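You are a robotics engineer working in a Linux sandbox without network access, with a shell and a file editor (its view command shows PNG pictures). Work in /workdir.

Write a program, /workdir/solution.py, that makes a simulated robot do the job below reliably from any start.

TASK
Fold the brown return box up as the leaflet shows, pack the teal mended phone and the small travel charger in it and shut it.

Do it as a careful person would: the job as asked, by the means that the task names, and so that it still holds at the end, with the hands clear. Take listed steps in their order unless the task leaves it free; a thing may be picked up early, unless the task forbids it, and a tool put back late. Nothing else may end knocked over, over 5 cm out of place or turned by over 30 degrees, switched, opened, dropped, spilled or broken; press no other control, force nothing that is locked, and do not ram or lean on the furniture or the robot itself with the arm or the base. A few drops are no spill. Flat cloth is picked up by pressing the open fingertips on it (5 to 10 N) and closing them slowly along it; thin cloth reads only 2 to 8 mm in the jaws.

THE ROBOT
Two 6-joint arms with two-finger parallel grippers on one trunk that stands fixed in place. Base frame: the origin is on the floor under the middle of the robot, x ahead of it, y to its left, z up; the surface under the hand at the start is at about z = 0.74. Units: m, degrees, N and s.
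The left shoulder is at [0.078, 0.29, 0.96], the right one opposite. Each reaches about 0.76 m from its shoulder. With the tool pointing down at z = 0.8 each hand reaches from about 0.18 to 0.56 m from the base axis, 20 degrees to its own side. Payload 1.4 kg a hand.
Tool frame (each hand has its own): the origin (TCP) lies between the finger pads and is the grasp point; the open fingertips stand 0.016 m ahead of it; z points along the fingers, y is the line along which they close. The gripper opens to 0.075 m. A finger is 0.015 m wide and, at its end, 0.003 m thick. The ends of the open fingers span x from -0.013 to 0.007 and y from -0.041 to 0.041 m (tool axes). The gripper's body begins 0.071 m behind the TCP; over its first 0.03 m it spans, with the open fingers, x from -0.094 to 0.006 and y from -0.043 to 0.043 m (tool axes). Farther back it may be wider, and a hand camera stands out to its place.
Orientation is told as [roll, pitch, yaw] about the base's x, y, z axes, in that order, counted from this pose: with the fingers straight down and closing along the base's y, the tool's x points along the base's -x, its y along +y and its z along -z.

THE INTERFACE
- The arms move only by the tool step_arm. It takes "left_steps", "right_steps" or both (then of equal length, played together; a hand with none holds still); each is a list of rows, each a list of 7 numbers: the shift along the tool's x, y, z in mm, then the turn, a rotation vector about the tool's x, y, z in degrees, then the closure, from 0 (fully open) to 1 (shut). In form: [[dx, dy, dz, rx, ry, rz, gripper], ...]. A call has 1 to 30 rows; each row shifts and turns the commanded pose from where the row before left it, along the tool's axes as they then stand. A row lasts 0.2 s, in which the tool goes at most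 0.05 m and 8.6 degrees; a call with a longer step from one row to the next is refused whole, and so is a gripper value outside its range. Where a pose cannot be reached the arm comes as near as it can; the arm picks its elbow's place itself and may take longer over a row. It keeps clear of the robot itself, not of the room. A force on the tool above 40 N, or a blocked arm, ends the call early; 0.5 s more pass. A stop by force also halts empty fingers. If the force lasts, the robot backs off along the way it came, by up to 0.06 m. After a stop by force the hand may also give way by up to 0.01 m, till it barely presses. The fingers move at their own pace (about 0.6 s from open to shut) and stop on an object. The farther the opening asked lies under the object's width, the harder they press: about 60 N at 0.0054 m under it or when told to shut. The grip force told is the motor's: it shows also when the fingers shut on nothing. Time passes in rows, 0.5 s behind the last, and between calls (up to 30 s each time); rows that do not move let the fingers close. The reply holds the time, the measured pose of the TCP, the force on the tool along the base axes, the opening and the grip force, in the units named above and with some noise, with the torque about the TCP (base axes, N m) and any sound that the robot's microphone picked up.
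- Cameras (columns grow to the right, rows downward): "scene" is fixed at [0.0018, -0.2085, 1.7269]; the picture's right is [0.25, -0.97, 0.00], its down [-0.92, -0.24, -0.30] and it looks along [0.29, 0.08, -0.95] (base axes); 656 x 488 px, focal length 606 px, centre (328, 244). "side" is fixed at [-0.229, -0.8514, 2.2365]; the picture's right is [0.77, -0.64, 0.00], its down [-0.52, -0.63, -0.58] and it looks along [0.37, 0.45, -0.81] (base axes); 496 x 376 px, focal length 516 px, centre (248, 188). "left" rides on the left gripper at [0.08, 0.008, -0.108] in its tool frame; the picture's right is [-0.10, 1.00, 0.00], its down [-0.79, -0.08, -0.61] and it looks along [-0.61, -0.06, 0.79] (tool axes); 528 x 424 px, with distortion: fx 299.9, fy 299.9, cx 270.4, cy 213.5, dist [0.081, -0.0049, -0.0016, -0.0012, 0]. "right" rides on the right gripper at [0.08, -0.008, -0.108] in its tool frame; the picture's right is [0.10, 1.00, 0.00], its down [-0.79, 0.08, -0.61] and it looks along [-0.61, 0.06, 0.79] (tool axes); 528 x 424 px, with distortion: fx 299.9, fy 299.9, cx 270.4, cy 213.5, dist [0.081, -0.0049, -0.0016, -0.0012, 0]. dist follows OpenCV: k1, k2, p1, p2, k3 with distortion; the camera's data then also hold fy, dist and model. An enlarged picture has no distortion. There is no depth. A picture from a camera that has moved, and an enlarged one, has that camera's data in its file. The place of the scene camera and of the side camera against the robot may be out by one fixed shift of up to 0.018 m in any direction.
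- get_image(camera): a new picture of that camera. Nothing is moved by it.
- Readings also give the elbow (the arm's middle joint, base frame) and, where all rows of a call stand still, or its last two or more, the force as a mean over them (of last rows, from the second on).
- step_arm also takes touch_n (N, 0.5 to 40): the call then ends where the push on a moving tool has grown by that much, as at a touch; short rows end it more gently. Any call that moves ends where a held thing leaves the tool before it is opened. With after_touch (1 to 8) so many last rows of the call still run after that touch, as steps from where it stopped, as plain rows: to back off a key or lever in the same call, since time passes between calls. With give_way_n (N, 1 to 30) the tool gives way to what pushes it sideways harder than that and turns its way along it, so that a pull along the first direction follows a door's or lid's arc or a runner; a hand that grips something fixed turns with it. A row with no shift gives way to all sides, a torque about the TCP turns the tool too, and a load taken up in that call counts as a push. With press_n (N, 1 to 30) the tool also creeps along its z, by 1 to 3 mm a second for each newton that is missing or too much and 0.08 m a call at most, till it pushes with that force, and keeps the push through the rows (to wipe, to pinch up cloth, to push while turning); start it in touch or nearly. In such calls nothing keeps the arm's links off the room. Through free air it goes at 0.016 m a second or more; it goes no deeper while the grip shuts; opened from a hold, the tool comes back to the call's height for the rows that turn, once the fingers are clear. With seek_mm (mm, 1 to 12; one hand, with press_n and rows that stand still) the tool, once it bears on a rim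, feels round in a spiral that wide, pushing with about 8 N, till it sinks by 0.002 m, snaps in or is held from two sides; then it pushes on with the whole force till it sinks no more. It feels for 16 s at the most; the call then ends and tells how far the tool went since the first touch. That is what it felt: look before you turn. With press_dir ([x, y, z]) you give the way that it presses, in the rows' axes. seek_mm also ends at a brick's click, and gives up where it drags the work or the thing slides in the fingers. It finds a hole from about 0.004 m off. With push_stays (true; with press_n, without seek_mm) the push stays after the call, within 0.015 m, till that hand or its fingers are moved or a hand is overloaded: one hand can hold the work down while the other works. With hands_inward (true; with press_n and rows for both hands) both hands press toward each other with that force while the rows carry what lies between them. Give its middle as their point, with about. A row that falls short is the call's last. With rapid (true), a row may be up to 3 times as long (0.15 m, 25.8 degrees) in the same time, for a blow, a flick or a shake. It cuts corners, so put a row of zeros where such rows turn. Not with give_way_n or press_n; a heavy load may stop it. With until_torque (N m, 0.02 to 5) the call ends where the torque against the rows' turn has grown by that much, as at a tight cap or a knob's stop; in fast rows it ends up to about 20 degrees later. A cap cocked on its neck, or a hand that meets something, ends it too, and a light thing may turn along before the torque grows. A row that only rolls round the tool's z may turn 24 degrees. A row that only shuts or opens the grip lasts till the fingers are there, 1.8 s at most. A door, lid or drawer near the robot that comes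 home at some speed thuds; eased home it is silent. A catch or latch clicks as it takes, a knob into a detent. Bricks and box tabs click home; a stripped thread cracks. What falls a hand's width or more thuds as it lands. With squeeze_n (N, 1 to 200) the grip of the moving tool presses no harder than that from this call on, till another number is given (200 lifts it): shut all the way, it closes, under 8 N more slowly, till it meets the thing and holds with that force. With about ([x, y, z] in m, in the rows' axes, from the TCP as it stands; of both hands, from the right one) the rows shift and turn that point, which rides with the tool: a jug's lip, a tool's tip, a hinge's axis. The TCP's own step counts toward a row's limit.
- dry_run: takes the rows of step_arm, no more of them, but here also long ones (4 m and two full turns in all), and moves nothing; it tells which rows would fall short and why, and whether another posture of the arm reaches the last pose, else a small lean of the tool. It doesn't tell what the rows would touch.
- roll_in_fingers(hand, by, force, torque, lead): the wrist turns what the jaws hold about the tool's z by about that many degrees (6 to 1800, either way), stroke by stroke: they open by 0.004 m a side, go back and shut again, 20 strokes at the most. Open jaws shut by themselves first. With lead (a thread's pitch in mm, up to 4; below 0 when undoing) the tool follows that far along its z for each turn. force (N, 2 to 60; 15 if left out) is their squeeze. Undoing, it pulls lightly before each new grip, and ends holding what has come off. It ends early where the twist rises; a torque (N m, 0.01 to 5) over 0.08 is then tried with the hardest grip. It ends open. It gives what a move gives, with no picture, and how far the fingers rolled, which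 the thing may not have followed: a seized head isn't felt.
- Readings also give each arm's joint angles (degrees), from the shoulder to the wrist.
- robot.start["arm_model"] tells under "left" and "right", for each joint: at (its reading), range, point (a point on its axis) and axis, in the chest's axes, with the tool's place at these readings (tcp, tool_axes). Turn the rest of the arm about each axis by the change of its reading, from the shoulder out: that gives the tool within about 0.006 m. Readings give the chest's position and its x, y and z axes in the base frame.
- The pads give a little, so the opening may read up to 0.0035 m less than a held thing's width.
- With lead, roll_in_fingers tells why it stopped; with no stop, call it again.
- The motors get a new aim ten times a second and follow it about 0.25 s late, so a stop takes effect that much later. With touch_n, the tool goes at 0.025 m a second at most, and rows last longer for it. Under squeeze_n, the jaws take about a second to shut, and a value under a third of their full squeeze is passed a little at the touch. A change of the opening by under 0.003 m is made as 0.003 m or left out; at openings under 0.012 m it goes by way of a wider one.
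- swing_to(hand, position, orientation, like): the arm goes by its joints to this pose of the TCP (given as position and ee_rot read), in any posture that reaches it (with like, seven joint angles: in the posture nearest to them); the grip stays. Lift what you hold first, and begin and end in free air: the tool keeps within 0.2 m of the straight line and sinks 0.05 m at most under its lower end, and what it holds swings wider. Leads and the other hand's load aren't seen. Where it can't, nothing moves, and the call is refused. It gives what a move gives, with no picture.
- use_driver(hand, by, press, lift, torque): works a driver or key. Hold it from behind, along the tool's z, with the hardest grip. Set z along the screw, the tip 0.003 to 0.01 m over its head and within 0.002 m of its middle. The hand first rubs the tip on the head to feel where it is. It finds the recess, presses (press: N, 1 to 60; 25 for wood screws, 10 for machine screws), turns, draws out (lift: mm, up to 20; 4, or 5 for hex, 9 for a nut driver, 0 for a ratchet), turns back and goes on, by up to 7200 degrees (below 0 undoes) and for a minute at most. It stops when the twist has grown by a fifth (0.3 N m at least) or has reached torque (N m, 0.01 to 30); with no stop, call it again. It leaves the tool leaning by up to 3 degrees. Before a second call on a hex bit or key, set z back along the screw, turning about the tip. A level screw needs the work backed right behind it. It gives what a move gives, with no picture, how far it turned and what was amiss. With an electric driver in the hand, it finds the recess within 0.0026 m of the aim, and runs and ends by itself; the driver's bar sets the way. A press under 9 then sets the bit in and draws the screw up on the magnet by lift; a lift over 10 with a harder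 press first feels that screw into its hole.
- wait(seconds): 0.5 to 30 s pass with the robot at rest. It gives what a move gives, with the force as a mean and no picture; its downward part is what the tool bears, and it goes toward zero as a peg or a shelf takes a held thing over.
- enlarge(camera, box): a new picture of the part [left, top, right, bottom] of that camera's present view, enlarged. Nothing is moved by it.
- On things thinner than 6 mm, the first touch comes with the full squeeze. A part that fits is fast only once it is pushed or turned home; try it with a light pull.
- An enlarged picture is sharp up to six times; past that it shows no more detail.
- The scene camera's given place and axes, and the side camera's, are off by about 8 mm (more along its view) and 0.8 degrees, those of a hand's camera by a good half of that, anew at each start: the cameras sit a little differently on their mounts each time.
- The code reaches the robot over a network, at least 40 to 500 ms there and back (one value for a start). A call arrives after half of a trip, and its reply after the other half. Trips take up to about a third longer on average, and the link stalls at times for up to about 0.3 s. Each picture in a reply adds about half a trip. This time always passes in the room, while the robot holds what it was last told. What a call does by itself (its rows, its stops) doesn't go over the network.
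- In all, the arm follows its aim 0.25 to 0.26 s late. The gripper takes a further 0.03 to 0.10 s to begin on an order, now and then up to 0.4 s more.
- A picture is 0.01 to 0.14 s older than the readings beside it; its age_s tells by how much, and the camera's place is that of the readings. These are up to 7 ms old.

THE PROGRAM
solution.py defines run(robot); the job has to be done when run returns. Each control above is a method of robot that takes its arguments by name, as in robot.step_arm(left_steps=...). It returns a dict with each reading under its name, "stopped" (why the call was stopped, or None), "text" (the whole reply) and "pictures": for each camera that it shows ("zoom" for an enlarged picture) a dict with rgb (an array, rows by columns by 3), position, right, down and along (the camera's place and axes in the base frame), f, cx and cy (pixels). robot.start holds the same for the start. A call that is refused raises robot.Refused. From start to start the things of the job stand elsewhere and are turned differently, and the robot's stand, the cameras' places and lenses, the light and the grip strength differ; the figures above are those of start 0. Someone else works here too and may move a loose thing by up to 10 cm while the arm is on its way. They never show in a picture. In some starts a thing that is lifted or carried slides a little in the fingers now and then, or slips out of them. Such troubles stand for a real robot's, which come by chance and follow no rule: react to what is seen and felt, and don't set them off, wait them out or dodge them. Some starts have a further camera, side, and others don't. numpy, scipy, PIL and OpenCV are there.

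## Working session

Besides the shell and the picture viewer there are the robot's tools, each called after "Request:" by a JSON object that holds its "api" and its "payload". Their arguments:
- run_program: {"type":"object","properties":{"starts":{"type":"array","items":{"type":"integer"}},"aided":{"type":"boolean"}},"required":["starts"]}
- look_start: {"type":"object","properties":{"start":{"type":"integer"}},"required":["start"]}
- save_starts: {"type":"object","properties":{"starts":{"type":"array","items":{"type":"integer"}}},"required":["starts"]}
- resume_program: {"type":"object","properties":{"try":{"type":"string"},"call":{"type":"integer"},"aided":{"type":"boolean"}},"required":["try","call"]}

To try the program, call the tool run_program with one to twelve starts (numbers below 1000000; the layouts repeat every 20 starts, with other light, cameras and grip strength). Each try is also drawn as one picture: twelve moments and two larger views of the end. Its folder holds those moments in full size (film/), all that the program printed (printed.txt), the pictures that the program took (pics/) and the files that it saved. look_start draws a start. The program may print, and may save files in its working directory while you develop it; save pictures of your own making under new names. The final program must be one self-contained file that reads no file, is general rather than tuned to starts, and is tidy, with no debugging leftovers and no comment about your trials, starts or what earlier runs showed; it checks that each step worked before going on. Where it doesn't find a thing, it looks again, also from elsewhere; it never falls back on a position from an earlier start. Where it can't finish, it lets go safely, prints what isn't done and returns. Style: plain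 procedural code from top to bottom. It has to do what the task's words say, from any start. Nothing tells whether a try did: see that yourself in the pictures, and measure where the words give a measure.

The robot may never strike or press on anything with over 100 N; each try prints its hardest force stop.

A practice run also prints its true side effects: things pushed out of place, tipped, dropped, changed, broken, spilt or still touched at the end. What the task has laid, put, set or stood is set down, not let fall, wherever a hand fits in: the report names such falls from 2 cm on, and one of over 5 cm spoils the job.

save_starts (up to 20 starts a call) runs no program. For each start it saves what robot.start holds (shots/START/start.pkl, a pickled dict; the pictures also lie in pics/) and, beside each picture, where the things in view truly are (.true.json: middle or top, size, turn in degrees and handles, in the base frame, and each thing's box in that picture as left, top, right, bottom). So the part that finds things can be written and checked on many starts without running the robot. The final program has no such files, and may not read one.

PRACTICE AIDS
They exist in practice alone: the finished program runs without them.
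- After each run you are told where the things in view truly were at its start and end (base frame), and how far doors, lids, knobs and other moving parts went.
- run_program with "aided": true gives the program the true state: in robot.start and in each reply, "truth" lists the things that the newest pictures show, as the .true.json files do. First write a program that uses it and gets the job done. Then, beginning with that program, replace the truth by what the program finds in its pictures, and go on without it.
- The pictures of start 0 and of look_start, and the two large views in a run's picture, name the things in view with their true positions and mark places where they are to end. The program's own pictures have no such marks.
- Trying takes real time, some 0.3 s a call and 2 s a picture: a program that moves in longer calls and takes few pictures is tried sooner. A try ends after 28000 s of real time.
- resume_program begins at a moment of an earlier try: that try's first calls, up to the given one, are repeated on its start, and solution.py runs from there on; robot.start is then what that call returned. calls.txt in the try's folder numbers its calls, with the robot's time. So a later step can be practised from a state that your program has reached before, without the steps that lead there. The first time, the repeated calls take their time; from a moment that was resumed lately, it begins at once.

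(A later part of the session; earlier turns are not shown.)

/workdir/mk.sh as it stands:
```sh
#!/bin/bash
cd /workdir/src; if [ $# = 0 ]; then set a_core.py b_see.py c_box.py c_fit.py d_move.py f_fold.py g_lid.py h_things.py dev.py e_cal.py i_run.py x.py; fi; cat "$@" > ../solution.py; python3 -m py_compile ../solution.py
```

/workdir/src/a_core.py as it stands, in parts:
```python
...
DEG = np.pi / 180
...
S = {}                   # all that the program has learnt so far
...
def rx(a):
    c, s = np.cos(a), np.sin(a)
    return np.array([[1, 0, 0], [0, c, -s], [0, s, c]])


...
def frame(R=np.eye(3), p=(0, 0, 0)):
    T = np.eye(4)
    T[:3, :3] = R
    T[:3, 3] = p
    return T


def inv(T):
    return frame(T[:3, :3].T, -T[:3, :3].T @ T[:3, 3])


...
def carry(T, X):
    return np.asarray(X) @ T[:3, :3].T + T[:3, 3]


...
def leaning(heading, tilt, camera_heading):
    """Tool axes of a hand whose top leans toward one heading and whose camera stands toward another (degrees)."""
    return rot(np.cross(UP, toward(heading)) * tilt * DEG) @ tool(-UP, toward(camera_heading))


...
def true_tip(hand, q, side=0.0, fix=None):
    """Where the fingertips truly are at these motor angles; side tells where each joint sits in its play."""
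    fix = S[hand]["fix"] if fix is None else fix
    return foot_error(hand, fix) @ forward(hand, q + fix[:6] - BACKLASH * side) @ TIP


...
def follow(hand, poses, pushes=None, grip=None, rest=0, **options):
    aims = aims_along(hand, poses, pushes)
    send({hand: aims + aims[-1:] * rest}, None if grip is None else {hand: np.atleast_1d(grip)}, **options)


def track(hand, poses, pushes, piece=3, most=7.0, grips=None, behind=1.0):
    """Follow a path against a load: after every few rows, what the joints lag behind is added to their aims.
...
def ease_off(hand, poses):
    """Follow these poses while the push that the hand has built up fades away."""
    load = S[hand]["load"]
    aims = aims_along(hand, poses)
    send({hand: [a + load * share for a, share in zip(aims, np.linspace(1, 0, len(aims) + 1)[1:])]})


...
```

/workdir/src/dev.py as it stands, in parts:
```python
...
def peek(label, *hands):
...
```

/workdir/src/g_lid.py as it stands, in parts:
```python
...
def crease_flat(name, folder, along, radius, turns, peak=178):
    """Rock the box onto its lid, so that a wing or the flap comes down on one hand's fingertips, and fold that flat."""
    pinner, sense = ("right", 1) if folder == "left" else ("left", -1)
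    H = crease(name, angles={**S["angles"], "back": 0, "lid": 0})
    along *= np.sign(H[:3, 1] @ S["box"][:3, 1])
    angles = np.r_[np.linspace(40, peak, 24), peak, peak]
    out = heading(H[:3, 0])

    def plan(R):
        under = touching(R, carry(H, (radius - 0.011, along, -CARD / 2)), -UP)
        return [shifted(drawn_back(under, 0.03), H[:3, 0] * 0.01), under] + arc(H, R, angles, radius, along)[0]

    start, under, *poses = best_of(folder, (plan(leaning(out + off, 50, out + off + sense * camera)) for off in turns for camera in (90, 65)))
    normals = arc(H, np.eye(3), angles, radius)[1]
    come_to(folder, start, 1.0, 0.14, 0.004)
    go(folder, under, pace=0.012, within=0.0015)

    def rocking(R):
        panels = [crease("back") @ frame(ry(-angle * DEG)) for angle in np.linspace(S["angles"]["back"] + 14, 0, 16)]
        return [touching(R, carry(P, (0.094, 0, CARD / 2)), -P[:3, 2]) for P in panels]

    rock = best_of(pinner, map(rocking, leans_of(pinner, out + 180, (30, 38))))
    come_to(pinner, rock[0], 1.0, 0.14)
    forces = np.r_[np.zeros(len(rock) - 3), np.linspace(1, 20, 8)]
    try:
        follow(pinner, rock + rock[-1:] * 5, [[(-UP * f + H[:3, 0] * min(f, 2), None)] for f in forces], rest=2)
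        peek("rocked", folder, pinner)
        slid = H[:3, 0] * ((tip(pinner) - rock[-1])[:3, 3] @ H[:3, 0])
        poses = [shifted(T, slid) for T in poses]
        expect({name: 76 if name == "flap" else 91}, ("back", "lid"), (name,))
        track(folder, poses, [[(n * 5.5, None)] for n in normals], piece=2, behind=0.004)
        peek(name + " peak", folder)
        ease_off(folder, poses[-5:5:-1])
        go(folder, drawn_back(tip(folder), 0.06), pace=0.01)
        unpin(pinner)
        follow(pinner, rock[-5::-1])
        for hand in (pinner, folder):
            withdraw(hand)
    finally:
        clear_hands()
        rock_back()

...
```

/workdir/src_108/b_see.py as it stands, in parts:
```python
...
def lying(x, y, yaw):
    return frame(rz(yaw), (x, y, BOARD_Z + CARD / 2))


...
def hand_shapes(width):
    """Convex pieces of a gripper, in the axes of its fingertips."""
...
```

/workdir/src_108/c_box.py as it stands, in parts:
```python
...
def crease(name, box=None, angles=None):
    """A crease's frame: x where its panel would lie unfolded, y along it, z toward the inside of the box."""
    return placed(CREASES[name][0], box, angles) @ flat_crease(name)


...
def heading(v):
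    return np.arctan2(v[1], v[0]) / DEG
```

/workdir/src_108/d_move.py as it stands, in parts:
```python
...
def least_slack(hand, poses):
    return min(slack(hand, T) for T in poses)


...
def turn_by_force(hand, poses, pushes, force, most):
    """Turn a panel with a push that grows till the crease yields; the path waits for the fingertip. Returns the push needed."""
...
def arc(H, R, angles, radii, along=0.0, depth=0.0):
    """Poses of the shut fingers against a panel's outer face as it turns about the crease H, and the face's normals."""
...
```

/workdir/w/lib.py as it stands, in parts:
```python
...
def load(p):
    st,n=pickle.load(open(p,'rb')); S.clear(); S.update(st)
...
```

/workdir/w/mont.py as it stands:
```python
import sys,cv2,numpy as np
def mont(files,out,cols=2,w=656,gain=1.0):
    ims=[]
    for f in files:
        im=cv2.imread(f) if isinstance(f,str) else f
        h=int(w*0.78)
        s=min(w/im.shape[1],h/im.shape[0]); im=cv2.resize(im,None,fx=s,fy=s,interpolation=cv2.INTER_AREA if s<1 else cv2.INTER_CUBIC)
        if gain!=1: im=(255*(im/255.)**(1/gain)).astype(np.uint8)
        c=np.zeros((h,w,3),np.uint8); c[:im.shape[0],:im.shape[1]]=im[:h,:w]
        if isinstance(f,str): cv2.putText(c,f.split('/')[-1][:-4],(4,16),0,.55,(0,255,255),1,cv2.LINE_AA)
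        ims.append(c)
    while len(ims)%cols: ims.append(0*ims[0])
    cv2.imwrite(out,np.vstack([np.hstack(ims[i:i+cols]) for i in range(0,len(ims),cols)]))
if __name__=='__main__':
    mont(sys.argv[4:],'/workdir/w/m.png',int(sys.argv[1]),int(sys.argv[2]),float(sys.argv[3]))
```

```bash
cd /workdir; cat src/b_see.py
```

```text
# ---------------------------------------------------------------- the blank (mm; u to its right, v toward the lid)

HALF_OUTLINE = [
    (27.5, -145.3), (30.5, -148.3), (60.5, -148.3), (63, -145.3), (75.8, -145.3), (78.7, -107.7), (79, -102),
    (83.3, -102), (83.3, -68), (82, -62), (82.5, -59), (84.8, -59), (84.8, -109.3), (109.3, -109.3), (119, -89.5),
    (119, -59), (121, -59), (121, 59), (119, 59), (119, 85), (109, 105), (85, 105), (85, 59), (82, 59), (82, 102),
    (78.3, 102), (78.3, 107.3), (83.5, 108.2), (88.3, 111.3), (96.3, 119.5), (102.5, 129), (108.4, 141),
    (108.4, 195.5), (78.3, 208), (78.3, 215), (72.3, 215.5), (60.5, 245.3)]
OUTLINE = np.array(HALF_OUTLINE + [(-u, v) for u, v in HALF_OUTLINE[::-1]]) / 1000


def edge_samples(polygon, step, shortest):
    """Points along a polygon's longer edges, with the outward normals."""
    turn = np.sign(cv2.contourArea(polygon.astype(np.float32), True))
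    points, normals = [], []
    for a, b in zip(polygon, np.roll(polygon, -1, 0)):
        length = norm(b - a)
        if length >= shortest:
            n = max(1, int((length - 0.003) / step))
            for t in (np.arange(n) + 0.5) / n:
                points.append(a + (b - a) * (0.0015 + t * (length - 0.003)) / length)
                normals.append(turn * np.array([b[1] - a[1], a[0] - b[0]]) / length)
    return np.array(points), np.array(normals)


def lying(x, y, yaw):
    return frame(rz(yaw), (x, y, BOARD_Z + CARD / 2))


# ---------------------------------------------------------------- cameras

def camera_frame(picture):
    u, _, v = np.linalg.svd(np.stack([picture["right"], picture["down"], picture["along"]], 1))
    return frame(u @ v, picture["position"])


def pixels(picture, X):
    """Where points given in the camera's own axes fall in the picture."""
    depth = np.maximum(X[..., 2], 1e-3)
    x, y = X[..., 0] / depth, X[..., 1] / depth
    if picture.get("dist") is not None:
        k1, k2, p1, p2, k3 = picture["dist"]
        r2 = np.minimum(x * x + y * y, 4)
        k = 1 + r2 * (k1 + r2 * (k2 + r2 * k3))
        x, y = x * k + 2 * p1 * x * y + p2 * (r2 + 2 * x * x), y * k + p1 * (r2 + 2 * y * y) + 2 * p2 * x * y
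    return np.stack([picture["cx"] + picture["f"] * x, picture["cy"] + picture.get("fy", picture["f"]) * y], -1)


def project(picture, X):
    return pixels(picture, carry(inv(picture["pose"]), X))


def hand_camera(hand, q, side, fix=None):
    fix = S[hand]["fix"] if fix is None else fix
    return true_tip(hand, q, side, fix) @ S[hand]["mount"] @ nudge(fix[12:18])


def look(camera):
    picture = dict(S["robot"].get_image(camera=camera)["pictures"][camera])
    if camera in HANDS:
        picture.update(hand=camera, q=S[camera]["q"], side=play_side(camera), width=S[camera]["width"])
        picture["pose"] = hand_camera(camera, picture["q"], picture["side"])
    else:
        picture["pose"] = camera_frame(picture) @ nudge(S.get("scene_fix", np.zeros(6)))
    picture["hidden"] = robot_mask(picture)
    return picture


def look_closely(points):
    """An enlarged part of the scene camera's view that holds these points."""
    view = S["scene"]
    spots = project(view, points)
    middle, half = (spots.max(0) + spots.min(0)) / 2, (spots.max(0) - spots.min(0)) / 2 + 8
    size = np.array(view["rgb"].shape[1::-1])
    half = size * np.clip((half / size).max(), 1 / 12, 0.5)
    middle = np.clip(middle, half, size - half)
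    box = [int(v) for v in (*(middle - half), *(middle + half))]
    picture = dict(S["robot"].enlarge(camera="scene", box=box)["pictures"]["zoom"])
    picture["pose"] = camera_frame(picture) @ nudge(S.get("scene_fix", np.zeros(6)))
    picture["hidden"] = robot_mask(picture)
    return picture


def corners(xs, ys, zs):
    return np.array([(x, y, z) for x in xs for y in ys for z in zs]) / 1000


BODY = [corners((-80, 75), (-130, 130), (1480,)), corners((-90, 170), (-450, 450), (860,))]     # the robot's head and shelf


def hand_shapes(width):
    """Convex pieces of a gripper, in the axes of its fingertips."""
    shapes = []
    for s in (-1, 1):
        half = width * 500
        cuts = [corners((back, 7), (s * half, s * (half + thick)), (-depth,))
                for depth, back, thick in ((0, -6, 2.5), (29, -32, 8), (52, -55, 18), (77, -98, 28), (90, -98, 28))]
        shapes += [np.vstack(pair) for pair in zip(cuts, cuts[1:])]
    return shapes + [corners((-98, 10), (-48 - width * 100, 48 + width * 100), (-82, -112))]


def arm_shapes(hand):
    """Convex pieces of a whole arm as it stands, in the base frame."""
    T = tip(hand)
    shapes = [carry(T, s) for s in hand_shapes(S[hand]["width"])]
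    shapes += [carry(T, corners((-80, -8), (-36, 36), (-110, -165))), carry(T, corners((-20, 80), (-2, 18), (-117, -133))),
               carry(T, corners((72, 112), (-20, 24), (-106, -146)))]
    joints = links(hand, S[hand]["q"])[:4]
    ball = np.vstack([corners((-577, 577), (-577, 577), (-577, 577)), np.eye(3), -np.eye(3)])
    for a, b, radius in zip(joints, joints[1:], (0.06, 0.055, 0.065)):
        shapes.append(np.vstack([a + ball * radius, b + ball * radius]))
    return shapes


def robot_mask(picture):
    """The part of a picture that the robot may cover."""
    mask = np.zeros(picture["rgb"].shape[:2], np.uint8)
    for hand in HANDS:
        shapes = arm_shapes(hand)
        for shape in shapes[:9] if picture.get("hand") == hand else shapes:
            X = carry(inv(picture["pose"]), shape)
            if (X[:, 2] > 0.01).sum() > 2:
                spots = np.clip(pixels(picture, X[X[:, 2] > 0.01]), -5000, 5000)
                cv2.fillConvexPoly(mask, cv2.convexHull(spots.astype(np.int32)), 1)
    grow = 9 if S.get("calibrated") else 31
    return cv2.dilate(mask, np.ones((grow, grow), np.uint8)) > 0


def sample(image, spots):
    spots = spots.astype(np.float32)
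    return cv2.remap(image, spots[..., 0], spots[..., 1], cv2.INTER_LINEAR, borderValue=(np.nan,) * 3)


def brownness(picture):
    rgb = cv2.GaussianBlur(picture["rgb"].astype(np.float32), (0, 0), 0.7)
    return rgb[..., 0] - rgb[..., 2]


def steepest_fall(image, spots, normals, reach):
    """How far along each normal the image falls most steeply, and by how much."""
    steps = np.arange(-reach - 1, reach + 1.01, 0.5)
    profile = sample(image, spots[:, None] + steps[None, :, None] * normals[:, None])
    fall = profile[:, :-4] - profile[:, 4:]
    seen = np.isfinite(fall[:, fall.shape[1] // 2])
    fall = np.nan_to_num(fall)
    i, k = np.arange(len(fall)), np.clip(fall.argmax(1), 1, fall.shape[1] - 2)
    a, b, c = fall[i, k - 1], fall[i, k], fall[i, k + 1]
    return steps[2:-2][k] + 0.5 * np.clip(0.5 * (a - c) / np.minimum(a - 2 * b + c, -1e-6), -1, 1), b * seen


def from_above(picture, image, xs, ys, z):
    """The image as a map of the plane at height z: rows along x, columns along y."""
    x, y = np.meshgrid(xs, ys, indexing="ij")
    X = carry(inv(picture["pose"]), np.stack([x, y, np.full_like(x, z)], -1))
    spots = pixels(picture, X)
    spots[X[..., 2] < 0.02] = -9
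    return sample(image, spots)


def warmth(picture):
    rgb = cv2.GaussianBlur(picture["rgb"].astype(np.float32), (0, 0), 0.8)
    return (rgb[..., 0] - rgb[..., 2]) / (rgb[..., 0] + rgb[..., 2] + 10)


def search_blank(picture):
    """The best match of the blank's outline on the table, and how clearly it stands out."""
    cell, half = 0.005, 56
    xs, ys = np.arange(-0.1, 1.0, cell), np.arange(-0.5, 0.75, cell)
    image = warmth(picture)
    image[picture["hidden"]] = np.nan
    view = from_above(picture, image, xs, ys, BOARD_Z + CARD)
    known = np.isfinite(view).astype(np.float32)
    view = np.nan_to_num(view)
    best = (-1, None)
    for yaw in np.arange(0, 360, 5) * DEG:
        inside = np.zeros((2 * half + 1,) * 2, np.uint8)
        cv2.fillPoly(inside, [np.int32(((OUTLINE @ rz(yaw)[:2, :2].T)[:, ::-1] / cell + half) * 16)], 1, shift=4)
        around = cv2.dilate(inside, np.ones((9, 9), np.uint8)) - inside
        rim = inside - cv2.erode(inside, np.ones((9, 9), np.uint8))
        means = []
        for part in (rim, around):
            part = (part / part.sum()).astype(np.float32)
            share = cv2.matchTemplate(known, part, cv2.TM_CCORR)
            means.append(cv2.matchTemplate(view, part, cv2.TM_CCORR) / np.maximum(share, 0.01))
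        score = (means[0] - means[1]) * np.sqrt(np.clip(share, 0, 1)) * (share > 0.4)
        i, j = np.unravel_index(score.argmax(), score.shape)
        if score[i, j] > best[0]:
            best = (score[i, j], lying(xs[i + half], ys[j + half], yaw))
    return best


def aim_roughly(picture, image, pose, points, normals):
    """Turn the camera so that the blank's outline best parts the card from what lies around it."""
    turns = Rotation.from_rotvec(corners(range(-10, 11), range(-10, 11), range(-6, 7, 2)) * 1000 * DEG).as_matrix()
    inner, outer = (carry(pose, np.c_[points, 0 * points[:, 0]] + s * normals) @ turns.transpose(0, 2, 1) for s in (-0.004, 0.004))
    fall = sample(image, pixels(picture, inner)) - sample(image, pixels(picture, outer))
    return frame(turns[(np.nansum(fall, 1) / (np.isfinite(fall).sum(1) + 40)).argmax()]) @ pose


def fit_blank(picture, guess, reaches=(30, 20, 10, 5, 3, 3)):
    """The flat blank's pose in the camera's axes, by its outline, with the weight that it deserves."""
    points, normals = edge_samples(OUTLINE, 0.003, 0.008)
    keep = (np.abs(np.abs(points[:, 0]) - 0.0835) > 0.0035) | (np.abs(points[:, 1]) > 0.11)
    points, normals = points[keep], np.c_[normals[keep], np.zeros(keep.sum())]
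    image = brownness(picture)
    image[picture["hidden"]] = np.nan
    pose = inv(picture["pose"]) @ guess
    if "hand" in picture:
        pose, reaches = aim_roughly(picture, image, pose, points, normals), (16, 12, 8, 5, 3, 3)
    first = pose
    for reach in reaches:
        facing = ((inv(pose)[:2, 3] - points) * normals[:, :2]).sum(1) > 0
        X = np.c_[points, np.where(facing, -CARD / 2, CARD / 2)]
        spots = pixels(picture, carry(pose, X))
        along = pixels(picture, carry(pose, X + np.cross(UP, normals) * 0.001)) - spots
        across = along[:, ::-1] * (1, -1) / np.maximum(np.linalg.norm(along, axis=1), 1e-9)[:, None]
        across *= np.sign((across * (pixels(picture, carry(pose, X + normals * 0.001)) - spots)).sum(1))[:, None]
        offset, fall = steepest_fall(image, spots, across, reach)
        good = (fall > 8) & (carry(pose, X)[:, 2] > 0.02)
        if good.sum() < 40:
            return None
        X, across, found = X[good], across[good], (spots + offset[:, None] * across)[good]
        for _ in range(4):
            misses = [((pixels(picture, carry(pose @ nudge(x), X)) - found) * across).sum(1)
                      for x in np.vstack([np.zeros(6), np.eye(6) * 1e-5])]
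            miss, J = misses[0], (np.array(misses[1:]) - misses[0]).T / 1e-5
            weight = 1 / (1 + (miss / max(0.5, reach / 6)) ** 2) ** (2 if reach < 8 else 1)
            H = J.T @ (J * weight[:, None])
            prior = np.diag([1e3, 1e3, 1e3, 1e3, 1e3, 1e2]) * reach ** 2
            moved = inv(first) @ pose
            pull = prior @ np.r_[moved[:3, 3], rotvec(moved[:3, :3])]
            pose = pose @ nudge(-np.linalg.solve(H + prior, J.T @ (weight * miss) + pull))
    close = np.abs(miss) < 1
    if close.sum() < 50 or close.mean() < 0.7:
        return None
    return pose, np.linalg.inv(H + np.eye(6))


def find_edge(picture):
    """The board's left edge, as a frame on it whose y points off the board; None where it doesn't show."""
    image = np.log(cv2.GaussianBlur(picture["rgb"].astype(np.float32).sum(2), (0, 0), 0.7) + 10)
    image[picture["hidden"]] = np.nan
    xs, ys = np.arange(0.15, 0.9, 0.004), np.arange(-0.1, 0.6, 0.001)
    view = from_above(picture, image, xs, ys, BOARD_Z)
    blank = np.zeros(view.shape, np.uint8)
    spots = carry(S["box"], np.c_[OUTLINE, 0 * OUTLINE[:, 0]])
    cv2.fillPoly(blank, [np.int32((spots[:, 1::-1] - (ys[0], xs[0])) / (0.001, 0.004))], 1)
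    view[cv2.dilate(blank, np.ones((9, 33), np.uint8)) > 0] = np.nan
    rise = np.nan_to_num(np.roll(view, -3, 1) - np.roll(view, 3, 1))
    board = np.nanmedian(view[38:90, :int((S["box"][1, 3] - ys[0]) * 1000)])
    step = np.nan_to_num(np.roll(view, -20, 1) - np.roll(view, 20, 1))
    dark = np.maximum(np.roll(view, 20, 1), np.roll(view, 40, 1)) < board + 0.25
    rise = np.clip(rise, 0, None) * ((step > 0.2) & dark)
    rows, best = np.arange(len(xs)), (0, None)
    for slope in np.arange(-0.3, 0.3, 0.004):
        columns = np.arange(170, 530)[:, None] + np.int32(np.round(slope * (xs - 0.4) * 1000))
        score = np.minimum(rise[rows, np.clip(columns, 8, len(ys) - 9)], 0.4).sum(1)
        if score.max() > best[0]:
            best = (score.max(), np.clip(columns[score.argmax()], 8, len(ys) - 9))
    if best[0] < 5:
        return None
    near = rise[rows[:, None], best[1][:, None] + np.arange(-7, 8)] ** 2
    strength = near.max(1)
    good = strength > 0.4 * np.percentile(strength[strength > 0.02], 70)
    found = ys[best[1]] + near @ np.arange(-7, 8) / np.maximum(near.sum(1), 1e-9) / 1000
    dx, dy, x, y = cv2.fitLine(np.float32(np.c_[xs, found][good] * 1000), cv2.DIST_WELSCH, 1.0, 0.01, 0.001).ravel()
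    return frame(rz(np.arctan(dy / dx)), (0.4, (y + (400 - x) * dy / dx) / 1000, BOARD_Z))


def find_apexes(picture):
    """The corners of the two open fingertips, where they show against something bright."""
    image = cv2.GaussianBlur(picture["rgb"][..., 0].astype(np.float32), (0, 0), 0.7)
    found = []
    for s in (-1, 1):
        T = inv(S[picture["hand"]]["mount"])
        guess = pixels(picture, carry(T, np.array([APEX * (1, s, 1), APEX * (1, s, 1) + (0, s * 0.0044, -0.024)])))
        x, y = guess[0].astype(int)
        patch = image[y - 50:y + 60, x - 45:x + 45]
        low, high = np.percentile(patch, [4, 60])
        dark = (patch < (low + high) / 2).astype(np.uint8)
        count, labels = cv2.connectedComponents(cv2.morphologyEx(dark, cv2.MORPH_OPEN, np.ones((4, 4), np.uint8)))
        finger = labels == np.bincount(labels[-1], minlength=count + 1)[1:].argmax() + 1
        rows, columns = np.nonzero(finger)
        if high < 2 * low or not len(rows) or not 10 < rows.min() < 90 or finger[rows.min() + 6].sum() > 22:
            return None
        top = np.array([columns[rows <= rows.min() + 1].mean() + x - 45, rows.min() + y - 50.0])
        down = unit(guess[1] - guess[0])
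        out = s * np.array([down[1], -down[0]])
        edge = top + np.arange(7, 26)[:, None] * down
        offset, fall = steepest_fall(-image, edge, np.tile(out, (len(edge), 1)), 6)
        slope, side = np.polyfit(np.arange(7, 26), offset, 1)
        end, fall_end = steepest_fall(-image, top + (side - np.arange(2, 4.1))[:, None] * out, np.tile(-down, (3, 1)), 4)
        if min(fall.min(), fall_end.min()) < 0.2 * (high - low) or abs(slope) > 0.15:
            return None
        found.append(top + side * out - end.mean() * down)
    return np.array(found)


# ---------------------------------------------------------------- calibration

APEX = np.array([0.005, 0.0406, -0.0003])      # outer corner of an open fingertip on the camera's side
# Per arm: joint zeros, shift and tilt of its foot, shift and turn of its camera on the mount.
FIX_GUESS = np.r_[np.zeros(10), -1.0 * DEG, np.zeros(7)]
FIX_SPREAD = np.r_[np.array([1, 1, 1, 3, 3, 3]) * DEG, [0.005] * 3, np.array([0.2, 0.3, 0.05]) * DEG,
                   [0.006] * 3, [0.4 * DEG] * 3]
SCENE_SPREAD = np.r_[[0.012] * 3, [0.8 * DEG] * 3]
VIEW_NOISE = np.diag(np.r_[[0.0005] * 3, [0.1 * DEG] * 3] ** 2)


def use_view(picture, reaches=(30, 20, 10, 5, 3, 3)):
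    """Add a picture of the flat blank to what the calibration goes by."""
    fit = fit_blank(picture, S["box"], reaches)
    if fit is None:
        return False
    hand = picture.get("hand")
    view = dict(seen=fit[0], weight=np.linalg.cholesky(np.linalg.inv(fit[1] + VIEW_NOISE)).T, spell=len(S["spells"]) - 1)
    if hand:
        S[hand]["views"].append(dict(view, q=picture["q"], side=picture["side"]))
        apexes = find_apexes(picture) if picture["width"] > 0.074 else None
        if apexes is not None:
            S[hand]["apexes"].append(apexes)
            S[hand]["lens"] = {k: picture[k] for k in ("f", "fy", "cx", "cy", "dist") if k in picture}
    else:
        S["scene_views"].append(dict(view, pose=camera_frame(picture)))
    return True


def calibrate():
    """Find the errors of both arms and of the cameras, and the blank's places, that explain all views best."""
    def unpack(x):
        fixes = {hand: FIX_GUESS + FIX_SPREAD * x[18 * i:18 * i + 18] for i, hand in enumerate(HANDS)}
        return fixes, SCENE_SPREAD * x[36:42], [lying(*p) for p in x[42:].reshape(-1, 3) * 0.01]

    def misfit(view, camera, box):
        D = inv(view["seen"]) @ inv(camera) @ box
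        return view["weight"] @ np.r_[D[:3, 3], cv2.Rodrigues(D[:3, :3])[0].ravel()]

    def misfits(x):
        fixes, scene, boxes = unpack(x)
        out = [misfit(v, v["pose"] @ nudge(scene), boxes[v["spell"]]) for v in S["scene_views"]]
        for hand in HANDS:
            out += [misfit(v, hand_camera(hand, v["q"], v["side"], fixes[hand]), boxes[v["spell"]]) for v in S[hand]["views"]]
            if S[hand]["apexes"]:
                X = carry(inv(S[hand]["mount"] @ nudge(fixes[hand][12:])), [APEX * (1, -1, 1), APEX])
                out.append((pixels(S[hand]["lens"], X) - np.median(S[hand]["apexes"], 0)).ravel() / 0.4)
        return np.concatenate(out + [x[:42]])

    start = np.r_[S["errors"], np.ravel([(*T[:2, 3], yaw_of(T)) for T in S["spells"]]) * 100]
    result = least_squares(misfits, start, loss="soft_l1", f_scale=2.0, xtol=1e-5, ftol=1e-4, max_nfev=25)
    fixes, S["scene_fix"], S["spells"] = unpack(result.x)
    S["errors"], S["box"] = result.x[:42], S["spells"][-1]
    S["scene"]["pose"] = camera_frame(S["scene"]) @ nudge(S["scene_fix"])
    for hand in HANDS:
        S[hand]["fix"] = fixes[hand]
    return result.fun


def viewpoint(hand, target, R, distance):
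    """The fingertips' pose from which the hand camera has the target just ahead of the fingers."""
    return frame(R, target - R @ (S[hand]["mount"][:3, 3] + distance * unit([-0.38, 0, 0.92])))


def park(hand):
    return frame(tool(-UP, [-1, 0, 0]), (0.22, 0.46 if hand == "left" else -0.46, 0.96))
```

```bash
cd /workdir; python3 - <<'E'
import re
p='src/g_lid.py'; s=open(p).read()
s=s.replace("""    angles = np.r_[np.linspace(40, peak, 24), peak, peak]
    out""","""    angles = np.linspace(40, peak, 24)
    out""")
s=s.replace("""    normals = arc(H, np.eye(3), angles, radius)[1]
""","""    ways = arc(H, np.eye(3), angles - 14, radius)[1]
""")
s=s.replace("""        track(folder, poses, [[(n * 5.5, None)] for n in normals], piece=2, behind=0.004)
        peek(name + " peak", folder)
        ease_off(folder, poses[-5:5:-1])
""","""        force = turn_by_force(folder, poses[:-2], [[(way, T[:3, 3])] for way, T in zip(ways, poses[:-2])], 4, 16)
        follow(folder, poses[-2:], [[(way * force, None)] for way in ways[-2:]], rest=2)
        peek(name + " peak", folder)
        ease_off(folder, poses[-3:5:-1])
""")
open(p,'w').write(s)
E
./mk.sh
```

```text
(no output)
```

Request:
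{"api": "resume_program", "payload": {"try": "109_start0", "call": 488, "aided": true}}

```text
start 0: the program ran to its end; ended at 951 s after 74 calls; force stops 0; side effects: none; picture: runs/112_start0/film.png
truly, at the start (base frame, m): brown return box middle [0.461, 0.104, 0.747], turned 41.0 degrees; teal mended phone middle [0.468, -0.189, 0.754], turned 89.0 degrees; brown return box inside top [0.46, 0.105, 0.749], turned 41.0 degrees; small travel charger middle [0.251, -0.179, 0.757], turned -36.0 degrees; brown return box left lid wing middle [0.287, 0.165, 0.747], turned to 0.0 degrees (shut 90.0, open 0.0); brown return box left back ear middle [0.332, 0.099, 0.747], turned to 0.0 degrees (shut 90.0, open 0.0); brown return box lid middle [0.358, 0.223, 0.747], turned to -0.0 degrees (shut 90.0, open 0.0); brown return box back wall middle [0.408, 0.165, 0.747], turned to -0.0 degrees (shut 90.0, open 0.0); brown return box lid flap middle [0.311, 0.277, 0.747], turned to -0.0 degrees (shut 90.0, open 0.0); brown return box left side middle [0.384, 0.037, 0.747], turned to -0.0 degrees (shut 90.0, open 0.0); brown return box right lid wing middle [0.425, 0.284, 0.747], turned to 0.0 degrees (shut 90.0, open 0.0); brown return box right back ear middle [0.484, 0.23, 0.747], turned to 0.0 degrees (shut 90.0, open 0.0); brown return box left front ear middle [0.438, -0.025, 0.747], turned to -0.0 degrees (shut 90.0, open 0.0); brown return box right side middle [0.537, 0.17, 0.747], turned to 0.0 degrees (shut 90.0, open 0.0); brown return box front wall middle [0.514, 0.042, 0.747], turned to -0.0 degrees (shut 90.0, open 0.0); brown return box wall top middle [0.529, 0.025, 0.747], turned to 0.0 degrees (shut 90.0, open 0.0)
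truly, at the end (base frame, m): brown return box middle [0.451, 0.068, 0.747], turned 81.0 degrees; teal mended phone middle [0.468, -0.189, 0.754], turned 89.0 degrees; brown return box inside top [0.449, 0.069, 0.749], turned 81.0 degrees; small travel charger middle [0.251, -0.179, 0.757], turned -36.0 degrees; brown return box right lid wing middle [0.324, 0.182, 0.802], turned to 1.4 degrees (shut 90.0, open 0.0); brown return box lid flap middle [0.273, 0.098, 0.846], turned to 82.2 degrees (shut 90.0, open 0.0); brown return box lid middle [0.311, 0.091, 0.8], turned to 5.0 degrees (shut 90.0, open 0.0); brown return box right back ear middle [0.404, 0.136, 0.767], turned to 91.9 degrees (shut 90.0, open 0.0); brown return box right side middle [0.464, 0.149, 0.767], turned to 89.1 degrees (shut 90.0, open 0.0); leaflet middle [0.617, -0.301, 0.879], turned -93.0 degrees
truly, parts that move: brown return box left lid wing turns from 90 (shut) to 0 (open) degrees: 0 at the start, 0 to 97.4 on the way, 55.3 at the end; brown return box left back ear turns from 90 (shut) to 0 (open) degrees: 0 at the start, 0 to 93.9 on the way, 93.9 at the end; brown return box lid turns from 90 (shut) to 0 (open) degrees: -0 at the start, -0 to 7.9 on the way, 5 at the end; brown return box back wall turns from 90 (shut) to 0 (open) degrees: -0 at the start, -0 to 34.6 on the way, 30.4 at the end; brown return box lid flap turns from 90 (shut) to 0 (open) degrees: -0 at the start, -0 to 82.3 on the way, 82.2 at the end; brown return box left side turns from 90 (shut) to 0 (open) degrees: -0 at the start, -0 to 90.4 on the way, 90.4 at the end; brown return box right lid wing turns from 90 (shut) to 0 (open) degrees: 0 at the start, 0 to 1.5 on the way, 1.4 at the end; brown return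 box right back ear turns from 90 (shut) to 0 (open) degrees: 0 at the start, 0 to 91.9 on the way, 91.9 at the end
rocked r[-88 167  -2] w0 Fz3 l[  1 160  -3] w0 Fz23 box+4+17-2t42 | bk 34, Lwing 38, lid 8, flap 82 
0 4 w0 [-88.5 166.9  -2. ] [  7.7  -1.1 -12.7] F [-3.2 -0.2  3.3] box+4+17-2t42 Lwing 38
2 4.0 w0 [-92.3 165.6  12.8] [ 1.6 -2.4 -1.5] F [-2.3 -0.8 -4.1] box+4+17-2t42 Lwing 42
3 4.0 w0 [-90.6 165.9  15.4] [ 1.7 -2.1 -0.5] F [-1.6 -1.2 -5.2] box+4+17-2t42 Lwing 46
4 4.0 w0 [-90.1 165.8  16.1] [ 0.6 -2.2 -1.4] F [-3.8 -0.3 -3.2] box+4+17-2t42 Lwing 48
5 4.0 w0 [-88.9 165.7  17.5] [-0.1 -2.3 -1.3] F [-4.1 -1.4 -3.5] box+4+17-2t42 Lwing 51
6 4.0 w0 [-86.2 166.   18.9] [ 0.5 -2.  -1.1] F [-4.6 -0.8 -3.1] box+4+17-2t42 Lwing 57
7 4.0 w0 [-83.8 165.8  20.2] [ 0.8 -2.2 -0.7] F [-4.3  0.9 -2.3] box+4+17-2t42 Lwing 64
8 4.0 w0 [-82.1 165.6  20.7] [ 0.2 -2.4 -1. ] F [-5.5 -1.  -0.5] box+4+17-2t42 Lwing 66
9 4.0 w0 [-79.4 165.8  21.2] [ 0.5 -2.2 -1. ] F [-4.7  1.3 -1.1] box+4+17-2t42 Lwing 74
10 4.0 w0 [-76.7 165.3  22.5] [ 0.7 -2.7  0.1] F [-5.6 -0.4  1.3] box+4+17-2t42 Lwing 79
12 4.0 w0 [-73.7 165.3  20.8] [-1.3 -2.7 -1.2] F [-4.9  0.8  1.5] box+4+17-2t42 Lwing 84
14 4.0 w0 [-69.9 167.7  17.1] [-2.5 -0.3 -3.3] F [-6.2  1.   2.6] box+4+17-2t42 Lwing 93
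15 4.0 w0 [-68.9 169.4  13.2] [-3.8  1.4 -5.9] F [-4.7  2.1  1.2] box+4+17-2t41 Lwing 97
15 4.0 w0 [-69.  170.7  11.4] [-3.9  2.7 -7.7] F [-5.9  1.6  2.1] box+4+16-2t40 Lwing 96
16 4.7 w0 [-69.  171.   10.4] [-5.7  3.  -7.4] F [-6.7  2.7  3.9] box+4+16-2t40 Lwing 96
16 4.7 w0 [-69.  171.3   9.2] [-5.7  3.3 -8.7] F [-7.5  2.4  3.1] box+5+15-2t39 Lwing 97
17 5.4 w0 [-68.7 171.3   8.5] [-7.1  3.3 -8. ] F [-8.1  1.8  3.6] box+5+15-2t38 Lwing 97
18 5.4 w0 [-69.2 171.6   6.2] [-9.2  3.6 -8.7] F [-7.8  1.5  4.1] box+5+13-2t36 Lwing 90
21 5.4 w0 [-70.8 171.9   2. ] [-14.5   3.9  -7.3] F [-9.4  2.5  4.4] box+5+11-2t34 Lwing 76
left wing peak r[-70 171  -2] w0 Fz11 box+5+9-2t31 | bk 30, Lwing 78, flap 82 
rock1 l[  1  10 113] w0 Fz-1 box+4+0-2t0 | bk 30, Lwing 55, lid 5, flap 82 
rock2 l[ -1 -74  60] w0 Fz-1 box+4+0-2t0 | bk 30, Lwing 55, lid 5 
562 left w 445,71,81 bk 30 flap 70(82!) Lwing 54
NOT DONE: could not left wing
```

```bash
cd /workdir; cat w/lib.py; ls runs/112_start0 | grep png | head -40; ls runs/112_start0/film
```

```text
import pickle,sys,numpy as np
for f in ("a_core","b_see","c_box","c_fit","d_move","f_fold","g_lid","h_things"): exec(open(f'/workdir/src/{f}.py').read())
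np.set_printoptions(suppress=True, precision=1, linewidth=200)
def load(p):
    st,n=pickle.load(open(p,'rb')); S.clear(); S.update(st)
def seg(a,b,n=4): return np.array(a)+np.linspace(0,1,n)[:,None]*(np.array(b)-a)
NAMES=np.repeat(['fing','bar','body','cam','motor','link','fore'],4)
def balls(hand,q):
    sh,el,pi,wr,T=links(hand,q); T=T@TIP; A=rz(q[0])@ry(q[1]+q[2]+q[3])
    loc=np.vstack([seg([0,0,0.],[-.044,0,-.08]),seg([-.044,-.053,-.111],[-.044,.053,-.111]),seg([-.044,0,-.11],[-.044,0,-.18]),seg([0.,0,-.125],[.064,0,-.125])])
    return np.vstack([carry(T,loc),seg(wr,wr-A[:,0]*.082),seg(wr,pi),seg(pi,el)]),np.r_[np.linspace(.033,.059,4),np.repeat([.028,.03,.022,.029,.046,.04],4)]
def gap(ql,qr):
    a,r=balls('left',ql); b,s=balls('right',qr)
    d=np.linalg.norm(a[:,None]-b[None],axis=2)-r[:,None]-s[None]
    i,j=np.unravel_index(d.argmin(),d.shape)
    return round(d.min()*1000),f"{NAMES[i]}-{NAMES[j]}"
def cmd(hand,T,f=(0,0,0)):
    q=joints_for(hand,T); return q+give(hand,q,np.array(f,float))
film.png
p_0562_0_left_wing.png
p_502_rocked.png
p_503_tr.png
p_505_tr.png
p_507_tr.png
p_509_tr.png
p_511_tr.png
p_513_tr.png
p_515_tr.png
p_517_tr.png
p_519_tr.png
p_521_tr.png
p_523_tr.png
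p_525_tr.png
p_527_tr.png
p_529_tr.png
p_531_tr.png
p_533_tr.png
p_535_tr.png
p_537_tr.png
p_539_tr.png
p_541_left_wing_peak.png
p_557_rock1.png
p_559_rock2.png
00_848s.png
01_848s.png
02_893s.png
03_893s.png
04_893s.png
05_893s.png
06_940s.png
07_940s.png
08_940s.png
09_940s.png
10_951s.png
11_951s.png
```

View /workdir/runs/112_start0/film.png

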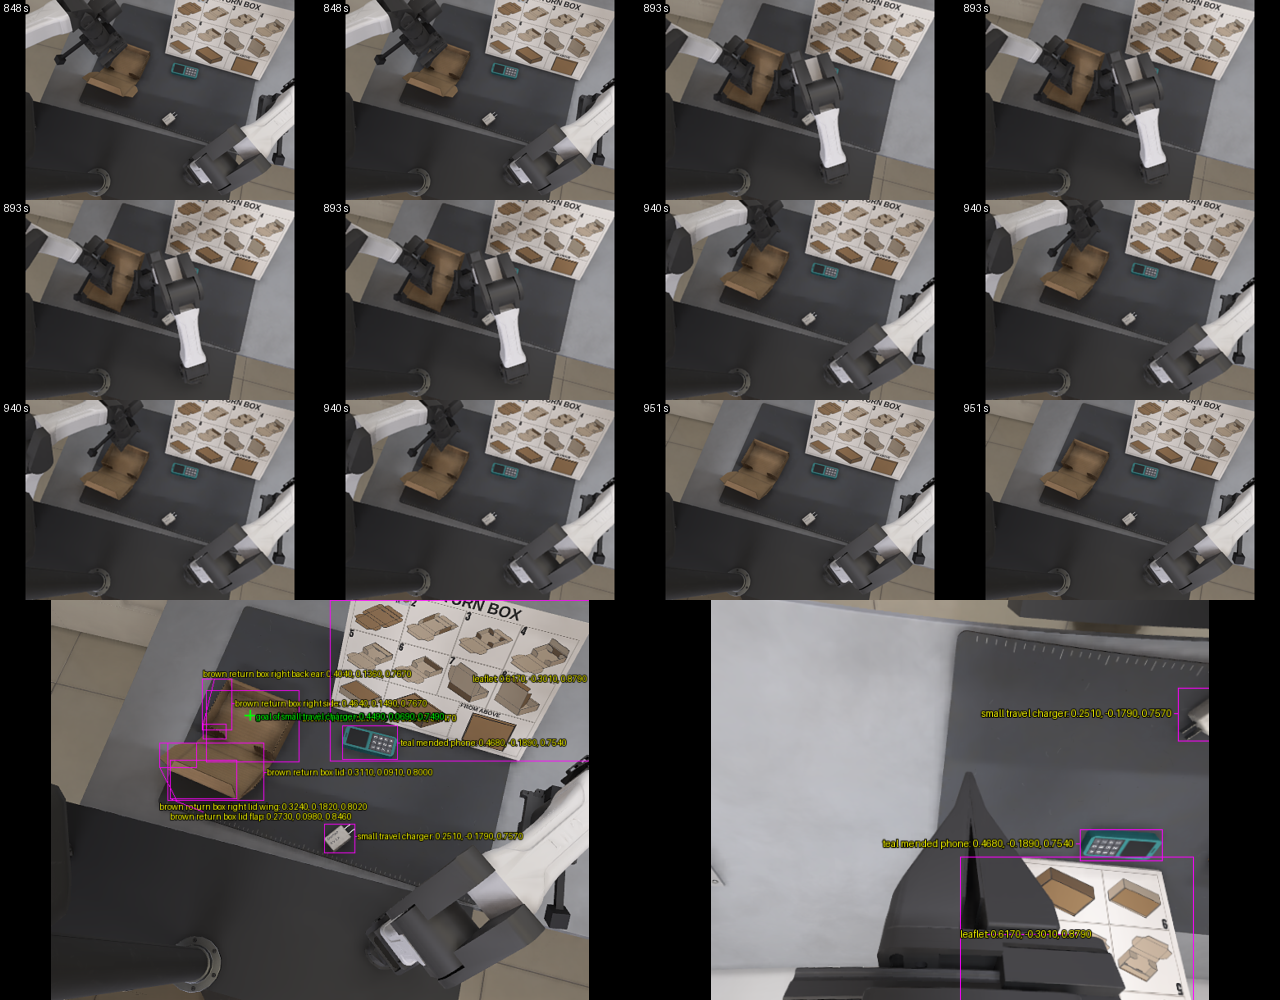

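```bash
cd /workdir; cat > w/t40.py <<'E'
exec(open('w/lib.py').read())
load('runs/109_start0/ck_488.pkl')
def inside_gap(P, T, width):
    # signed distance of points P (world) to the hand's convex pieces, roughly
    from scipy.spatial import ConvexHull
    X = carry(inv(T), P); best=[]
    for s in hand_shapes(width):
        eq = ConvexHull(s).equations
        best.append((X@eq[:,:3].T+eq[:,3]).max(1))
    best=np.array(best); k=np.unravel_index(best.argmin(),best.shape)
    return best.min()*1000,k[0],X[k[1]]*1000
for n in (515,521,525,527,531,537):
    p,t,g=pickle.load(open(f'runs/112_start0/p_{n}_tr.pkl','rb'))
    T=true_tip('right',p['q'],p['side'])
    B=g['box']; L=inv(B)@T
    tilt=t['box']['tilt']
    hinge=B@frame(p=(0.004,0.0616,0))
    Bt=hinge@frame(rx(-tilt*DEG))@frame(p=(0,-0.0616,0.006))
    pts=np.array([(u,v,z) for u in (-83,) for v in np.linspace(-60,62,30) for z in np.linspace(0,41,10)])/1000
    print(n,tilt,L[:3,3]*1000,'z',L[:3,2].round(2).tolist(),'x',L[:3,0].round(2).tolist(),inside_gap(carry(Bt,pts),T,0))
E
python3 w/t40.py; python3 w/mont.py 3 500 0.6 runs/112_start0/p_5{21,27,31}_tr.png
```

```text
515 42 [-83.8 165.8  20.2] z [0.7, 0.31, -0.65] x [-0.4, 0.92, 0.0] (np.float64(7.74668297118593), np.int64(6), array([-125.4,   22. ,  -83.9]))
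521 42 [-76.7 165.3  22.5] z [0.7, 0.3, -0.64] x [-0.4, 0.92, -0.0] (np.float64(5.682153938437172), np.int64(6), array([-116.6,   13.7,  -81.3]))
525 42 [-69.9 167.7  17.1] z [0.69, 0.31, -0.65] x [-0.4, 0.92, 0.01] (np.float64(1.4599395208105757), np.int64(6), array([-101.2,    6.4,  -77.2]))
527 41 [-68.9 169.4  13.2] z [0.69, 0.32, -0.65] x [-0.4, 0.91, 0.02] (np.float64(0.09694647471480272), np.int64(6), array([-97.1,   5.5, -76.4]))
531 40 [-69.  171.   10.4] z [0.69, 0.32, -0.65] x [-0.4, 0.91, 0.02] (np.float64(-0.31574701524099413), np.int64(6), array([-96.3,   6. , -76.7]))
537 36 [-69.2 171.6   6.2] z [0.68, 0.32, -0.66] x [-0.4, 0.91, 0.03] (np.float64(-0.6654236507801572), np.int64(6), array([-94.4,   5.8, -75.7]))
```

View /workdir/w/m.png

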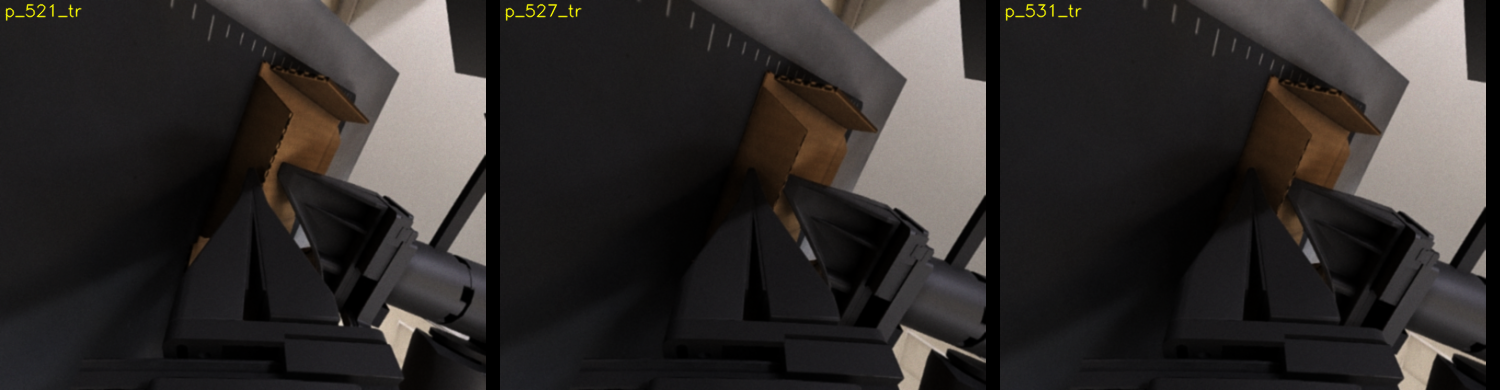

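```bash
cd /workdir; cat > w/t41.py <<'E'
exec(open('w/lib.py').read())
from scipy.spatial import ConvexHull
load('runs/109_start0/ck_488.pkl')
EQ=[ConvexHull(s).equations for s in hand_shapes(0)]
def inside_gap(P, T):
    X = carry(inv(T), P)
    return min((X@eq[:,:3].T+eq[:,3]).max(1).min() for eq in EQ[1:4]+EQ[5:])*1000
import sys
for (x,y,yaw) in ((.447,.07,84),(.455,.03,86),(.455,.14,86),(.47,.03,86),(.47,.14,86),(.455,.03,100),(.455,.14,75)):
  B=S['box']=lying(x,y,yaw*DEG)
  hinge=B@frame(p=(0.0,0.0616,0)); Bt=hinge@frame(rx(-44*DEG))@frame(p=(0,-0.0616,0.006))
  for name,folder,sense,s in (("left wing","right",-1,-1),("right wing","left",1,1)):
    pts=carry(Bt,np.array([(s*83,v,z) for v in np.linspace(-60,62,30) for z in np.linspace(0,41,10)])/1000)
    H = crease(name, angles={**S["angles"], "back": 0, "lid": 0}); along=0.008*np.sign(H[:3, 1] @ S["box"][:3, 1]); out=heading(H[:3,0])
    line_=f"{x},{y},{yaw} {name}: "
    for off in (-12,0,12):
        for camera in (90,65):
            R=leaning(out+off*-sense,50,out+off*-sense+sense*camera)
            poses=arc(H,R,np.linspace(40,174,12),0.022,along)[0]
            line_+=f" {off}/{camera}: s{least_slack(folder,poses):.0f} g{min(inside_gap(pts,T) for T in poses):.0f} |"
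    print(line_)
E
python3 w/t41.py
```

```text
0.447,0.07,84 left wing:  -12/90: s-6 g29 | -12/65: s-6 g31 | 0/90: s-2 g15 | 0/65: s-1 g16 | 12/90: s3 g0 | 12/65: s5 g1 |
0.447,0.07,84 right wing:  -12/90: s2 g29 | -12/65: s3 g31 | 0/90: s7 g15 | 0/65: s9 g16 | 12/90: s12 g0 | 12/65: s16 g1 |
0.455,0.03,86 left wing:  -12/90: s-3 g29 | -12/65: s-3 g31 | 0/90: s1 g15 | 0/65: s3 g16 | 12/90: s6 g0 | 12/65: s9 g1 |
0.455,0.03,86 right wing:  -12/90: s2 g29 | -12/65: s3 g31 | 0/90: s7 g15 | 0/65: s9 g16 | 12/90: s13 g0 | 12/65: s16 g1 |
0.455,0.14,86 left wing:  -12/90: s-3 g29 | -12/65: s-3 g31 | 0/90: s1 g15 | 0/65: s3 g16 | 12/90: s6 g0 | 12/65: s9 g1 |
0.455,0.14,86 right wing:  -12/90: s2 g29 | -12/65: s3 g31 | 0/90: s7 g15 | 0/65: s9 g16 | 12/90: s13 g0 | 12/65: s16 g1 |
0.47,0.03,86 left wing:  -12/90: s1 g29 | -12/65: s1 g31 | 0/90: s5 g15 | 0/65: s6 g16 | 12/90: s10 g0 | 12/65: s13 g1 |
0.47,0.03,86 right wing:  -12/90: s6 g29 | -12/65: s7 g31 | 0/90: s11 g15 | 0/65: s13 g16 | 12/90: s16 g0 | 12/65: s20 g1 |
0.47,0.14,86 left wing:  -12/90: s1 g29 | -12/65: s1 g31 | 0/90: s5 g15 | 0/65: s6 g16 | 12/90: s10 g0 | 12/65: s13 g1 |
0.47,0.14,86 right wing:  -12/90: s6 g29 | -12/65: s7 g31 | 0/90: s11 g15 | 0/65: s13 g16 | 12/90: s16 g0 | 12/65: s20 g1 |
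0.455,0.03,100 left wing:  -12/90: s6 g29 | -12/65: s8 g31 | 0/90: s12 g15 | 0/65: s15 g16 | 12/90: s18 g0 | 12/65: s21 g1 |
0.455,0.03,100 right wing:  -12/90: s-7 g29 | -12/65: s-7 g31 | 0/90: s-3 g15 | 0/65: s-2 g16 | 12/90: s2 g0 | 12/65: s4 g1 |
0.455,0.14,75 left wing:  -12/90: s-9 g29 | -12/65: s-10 g31 | 0/90: s-6 g15 | 0/65: s-6 g16 | 12/90: s-2 g0 | 12/65: s-0 g1 |
0.455,0.14,75 right wing:  -12/90: s11 g29 | -12/65: s13 g31 | 0/90: s16 g15 | 0/65: s19 g16 | 12/90: s20 g0 | 12/65: s21 g1 |
```

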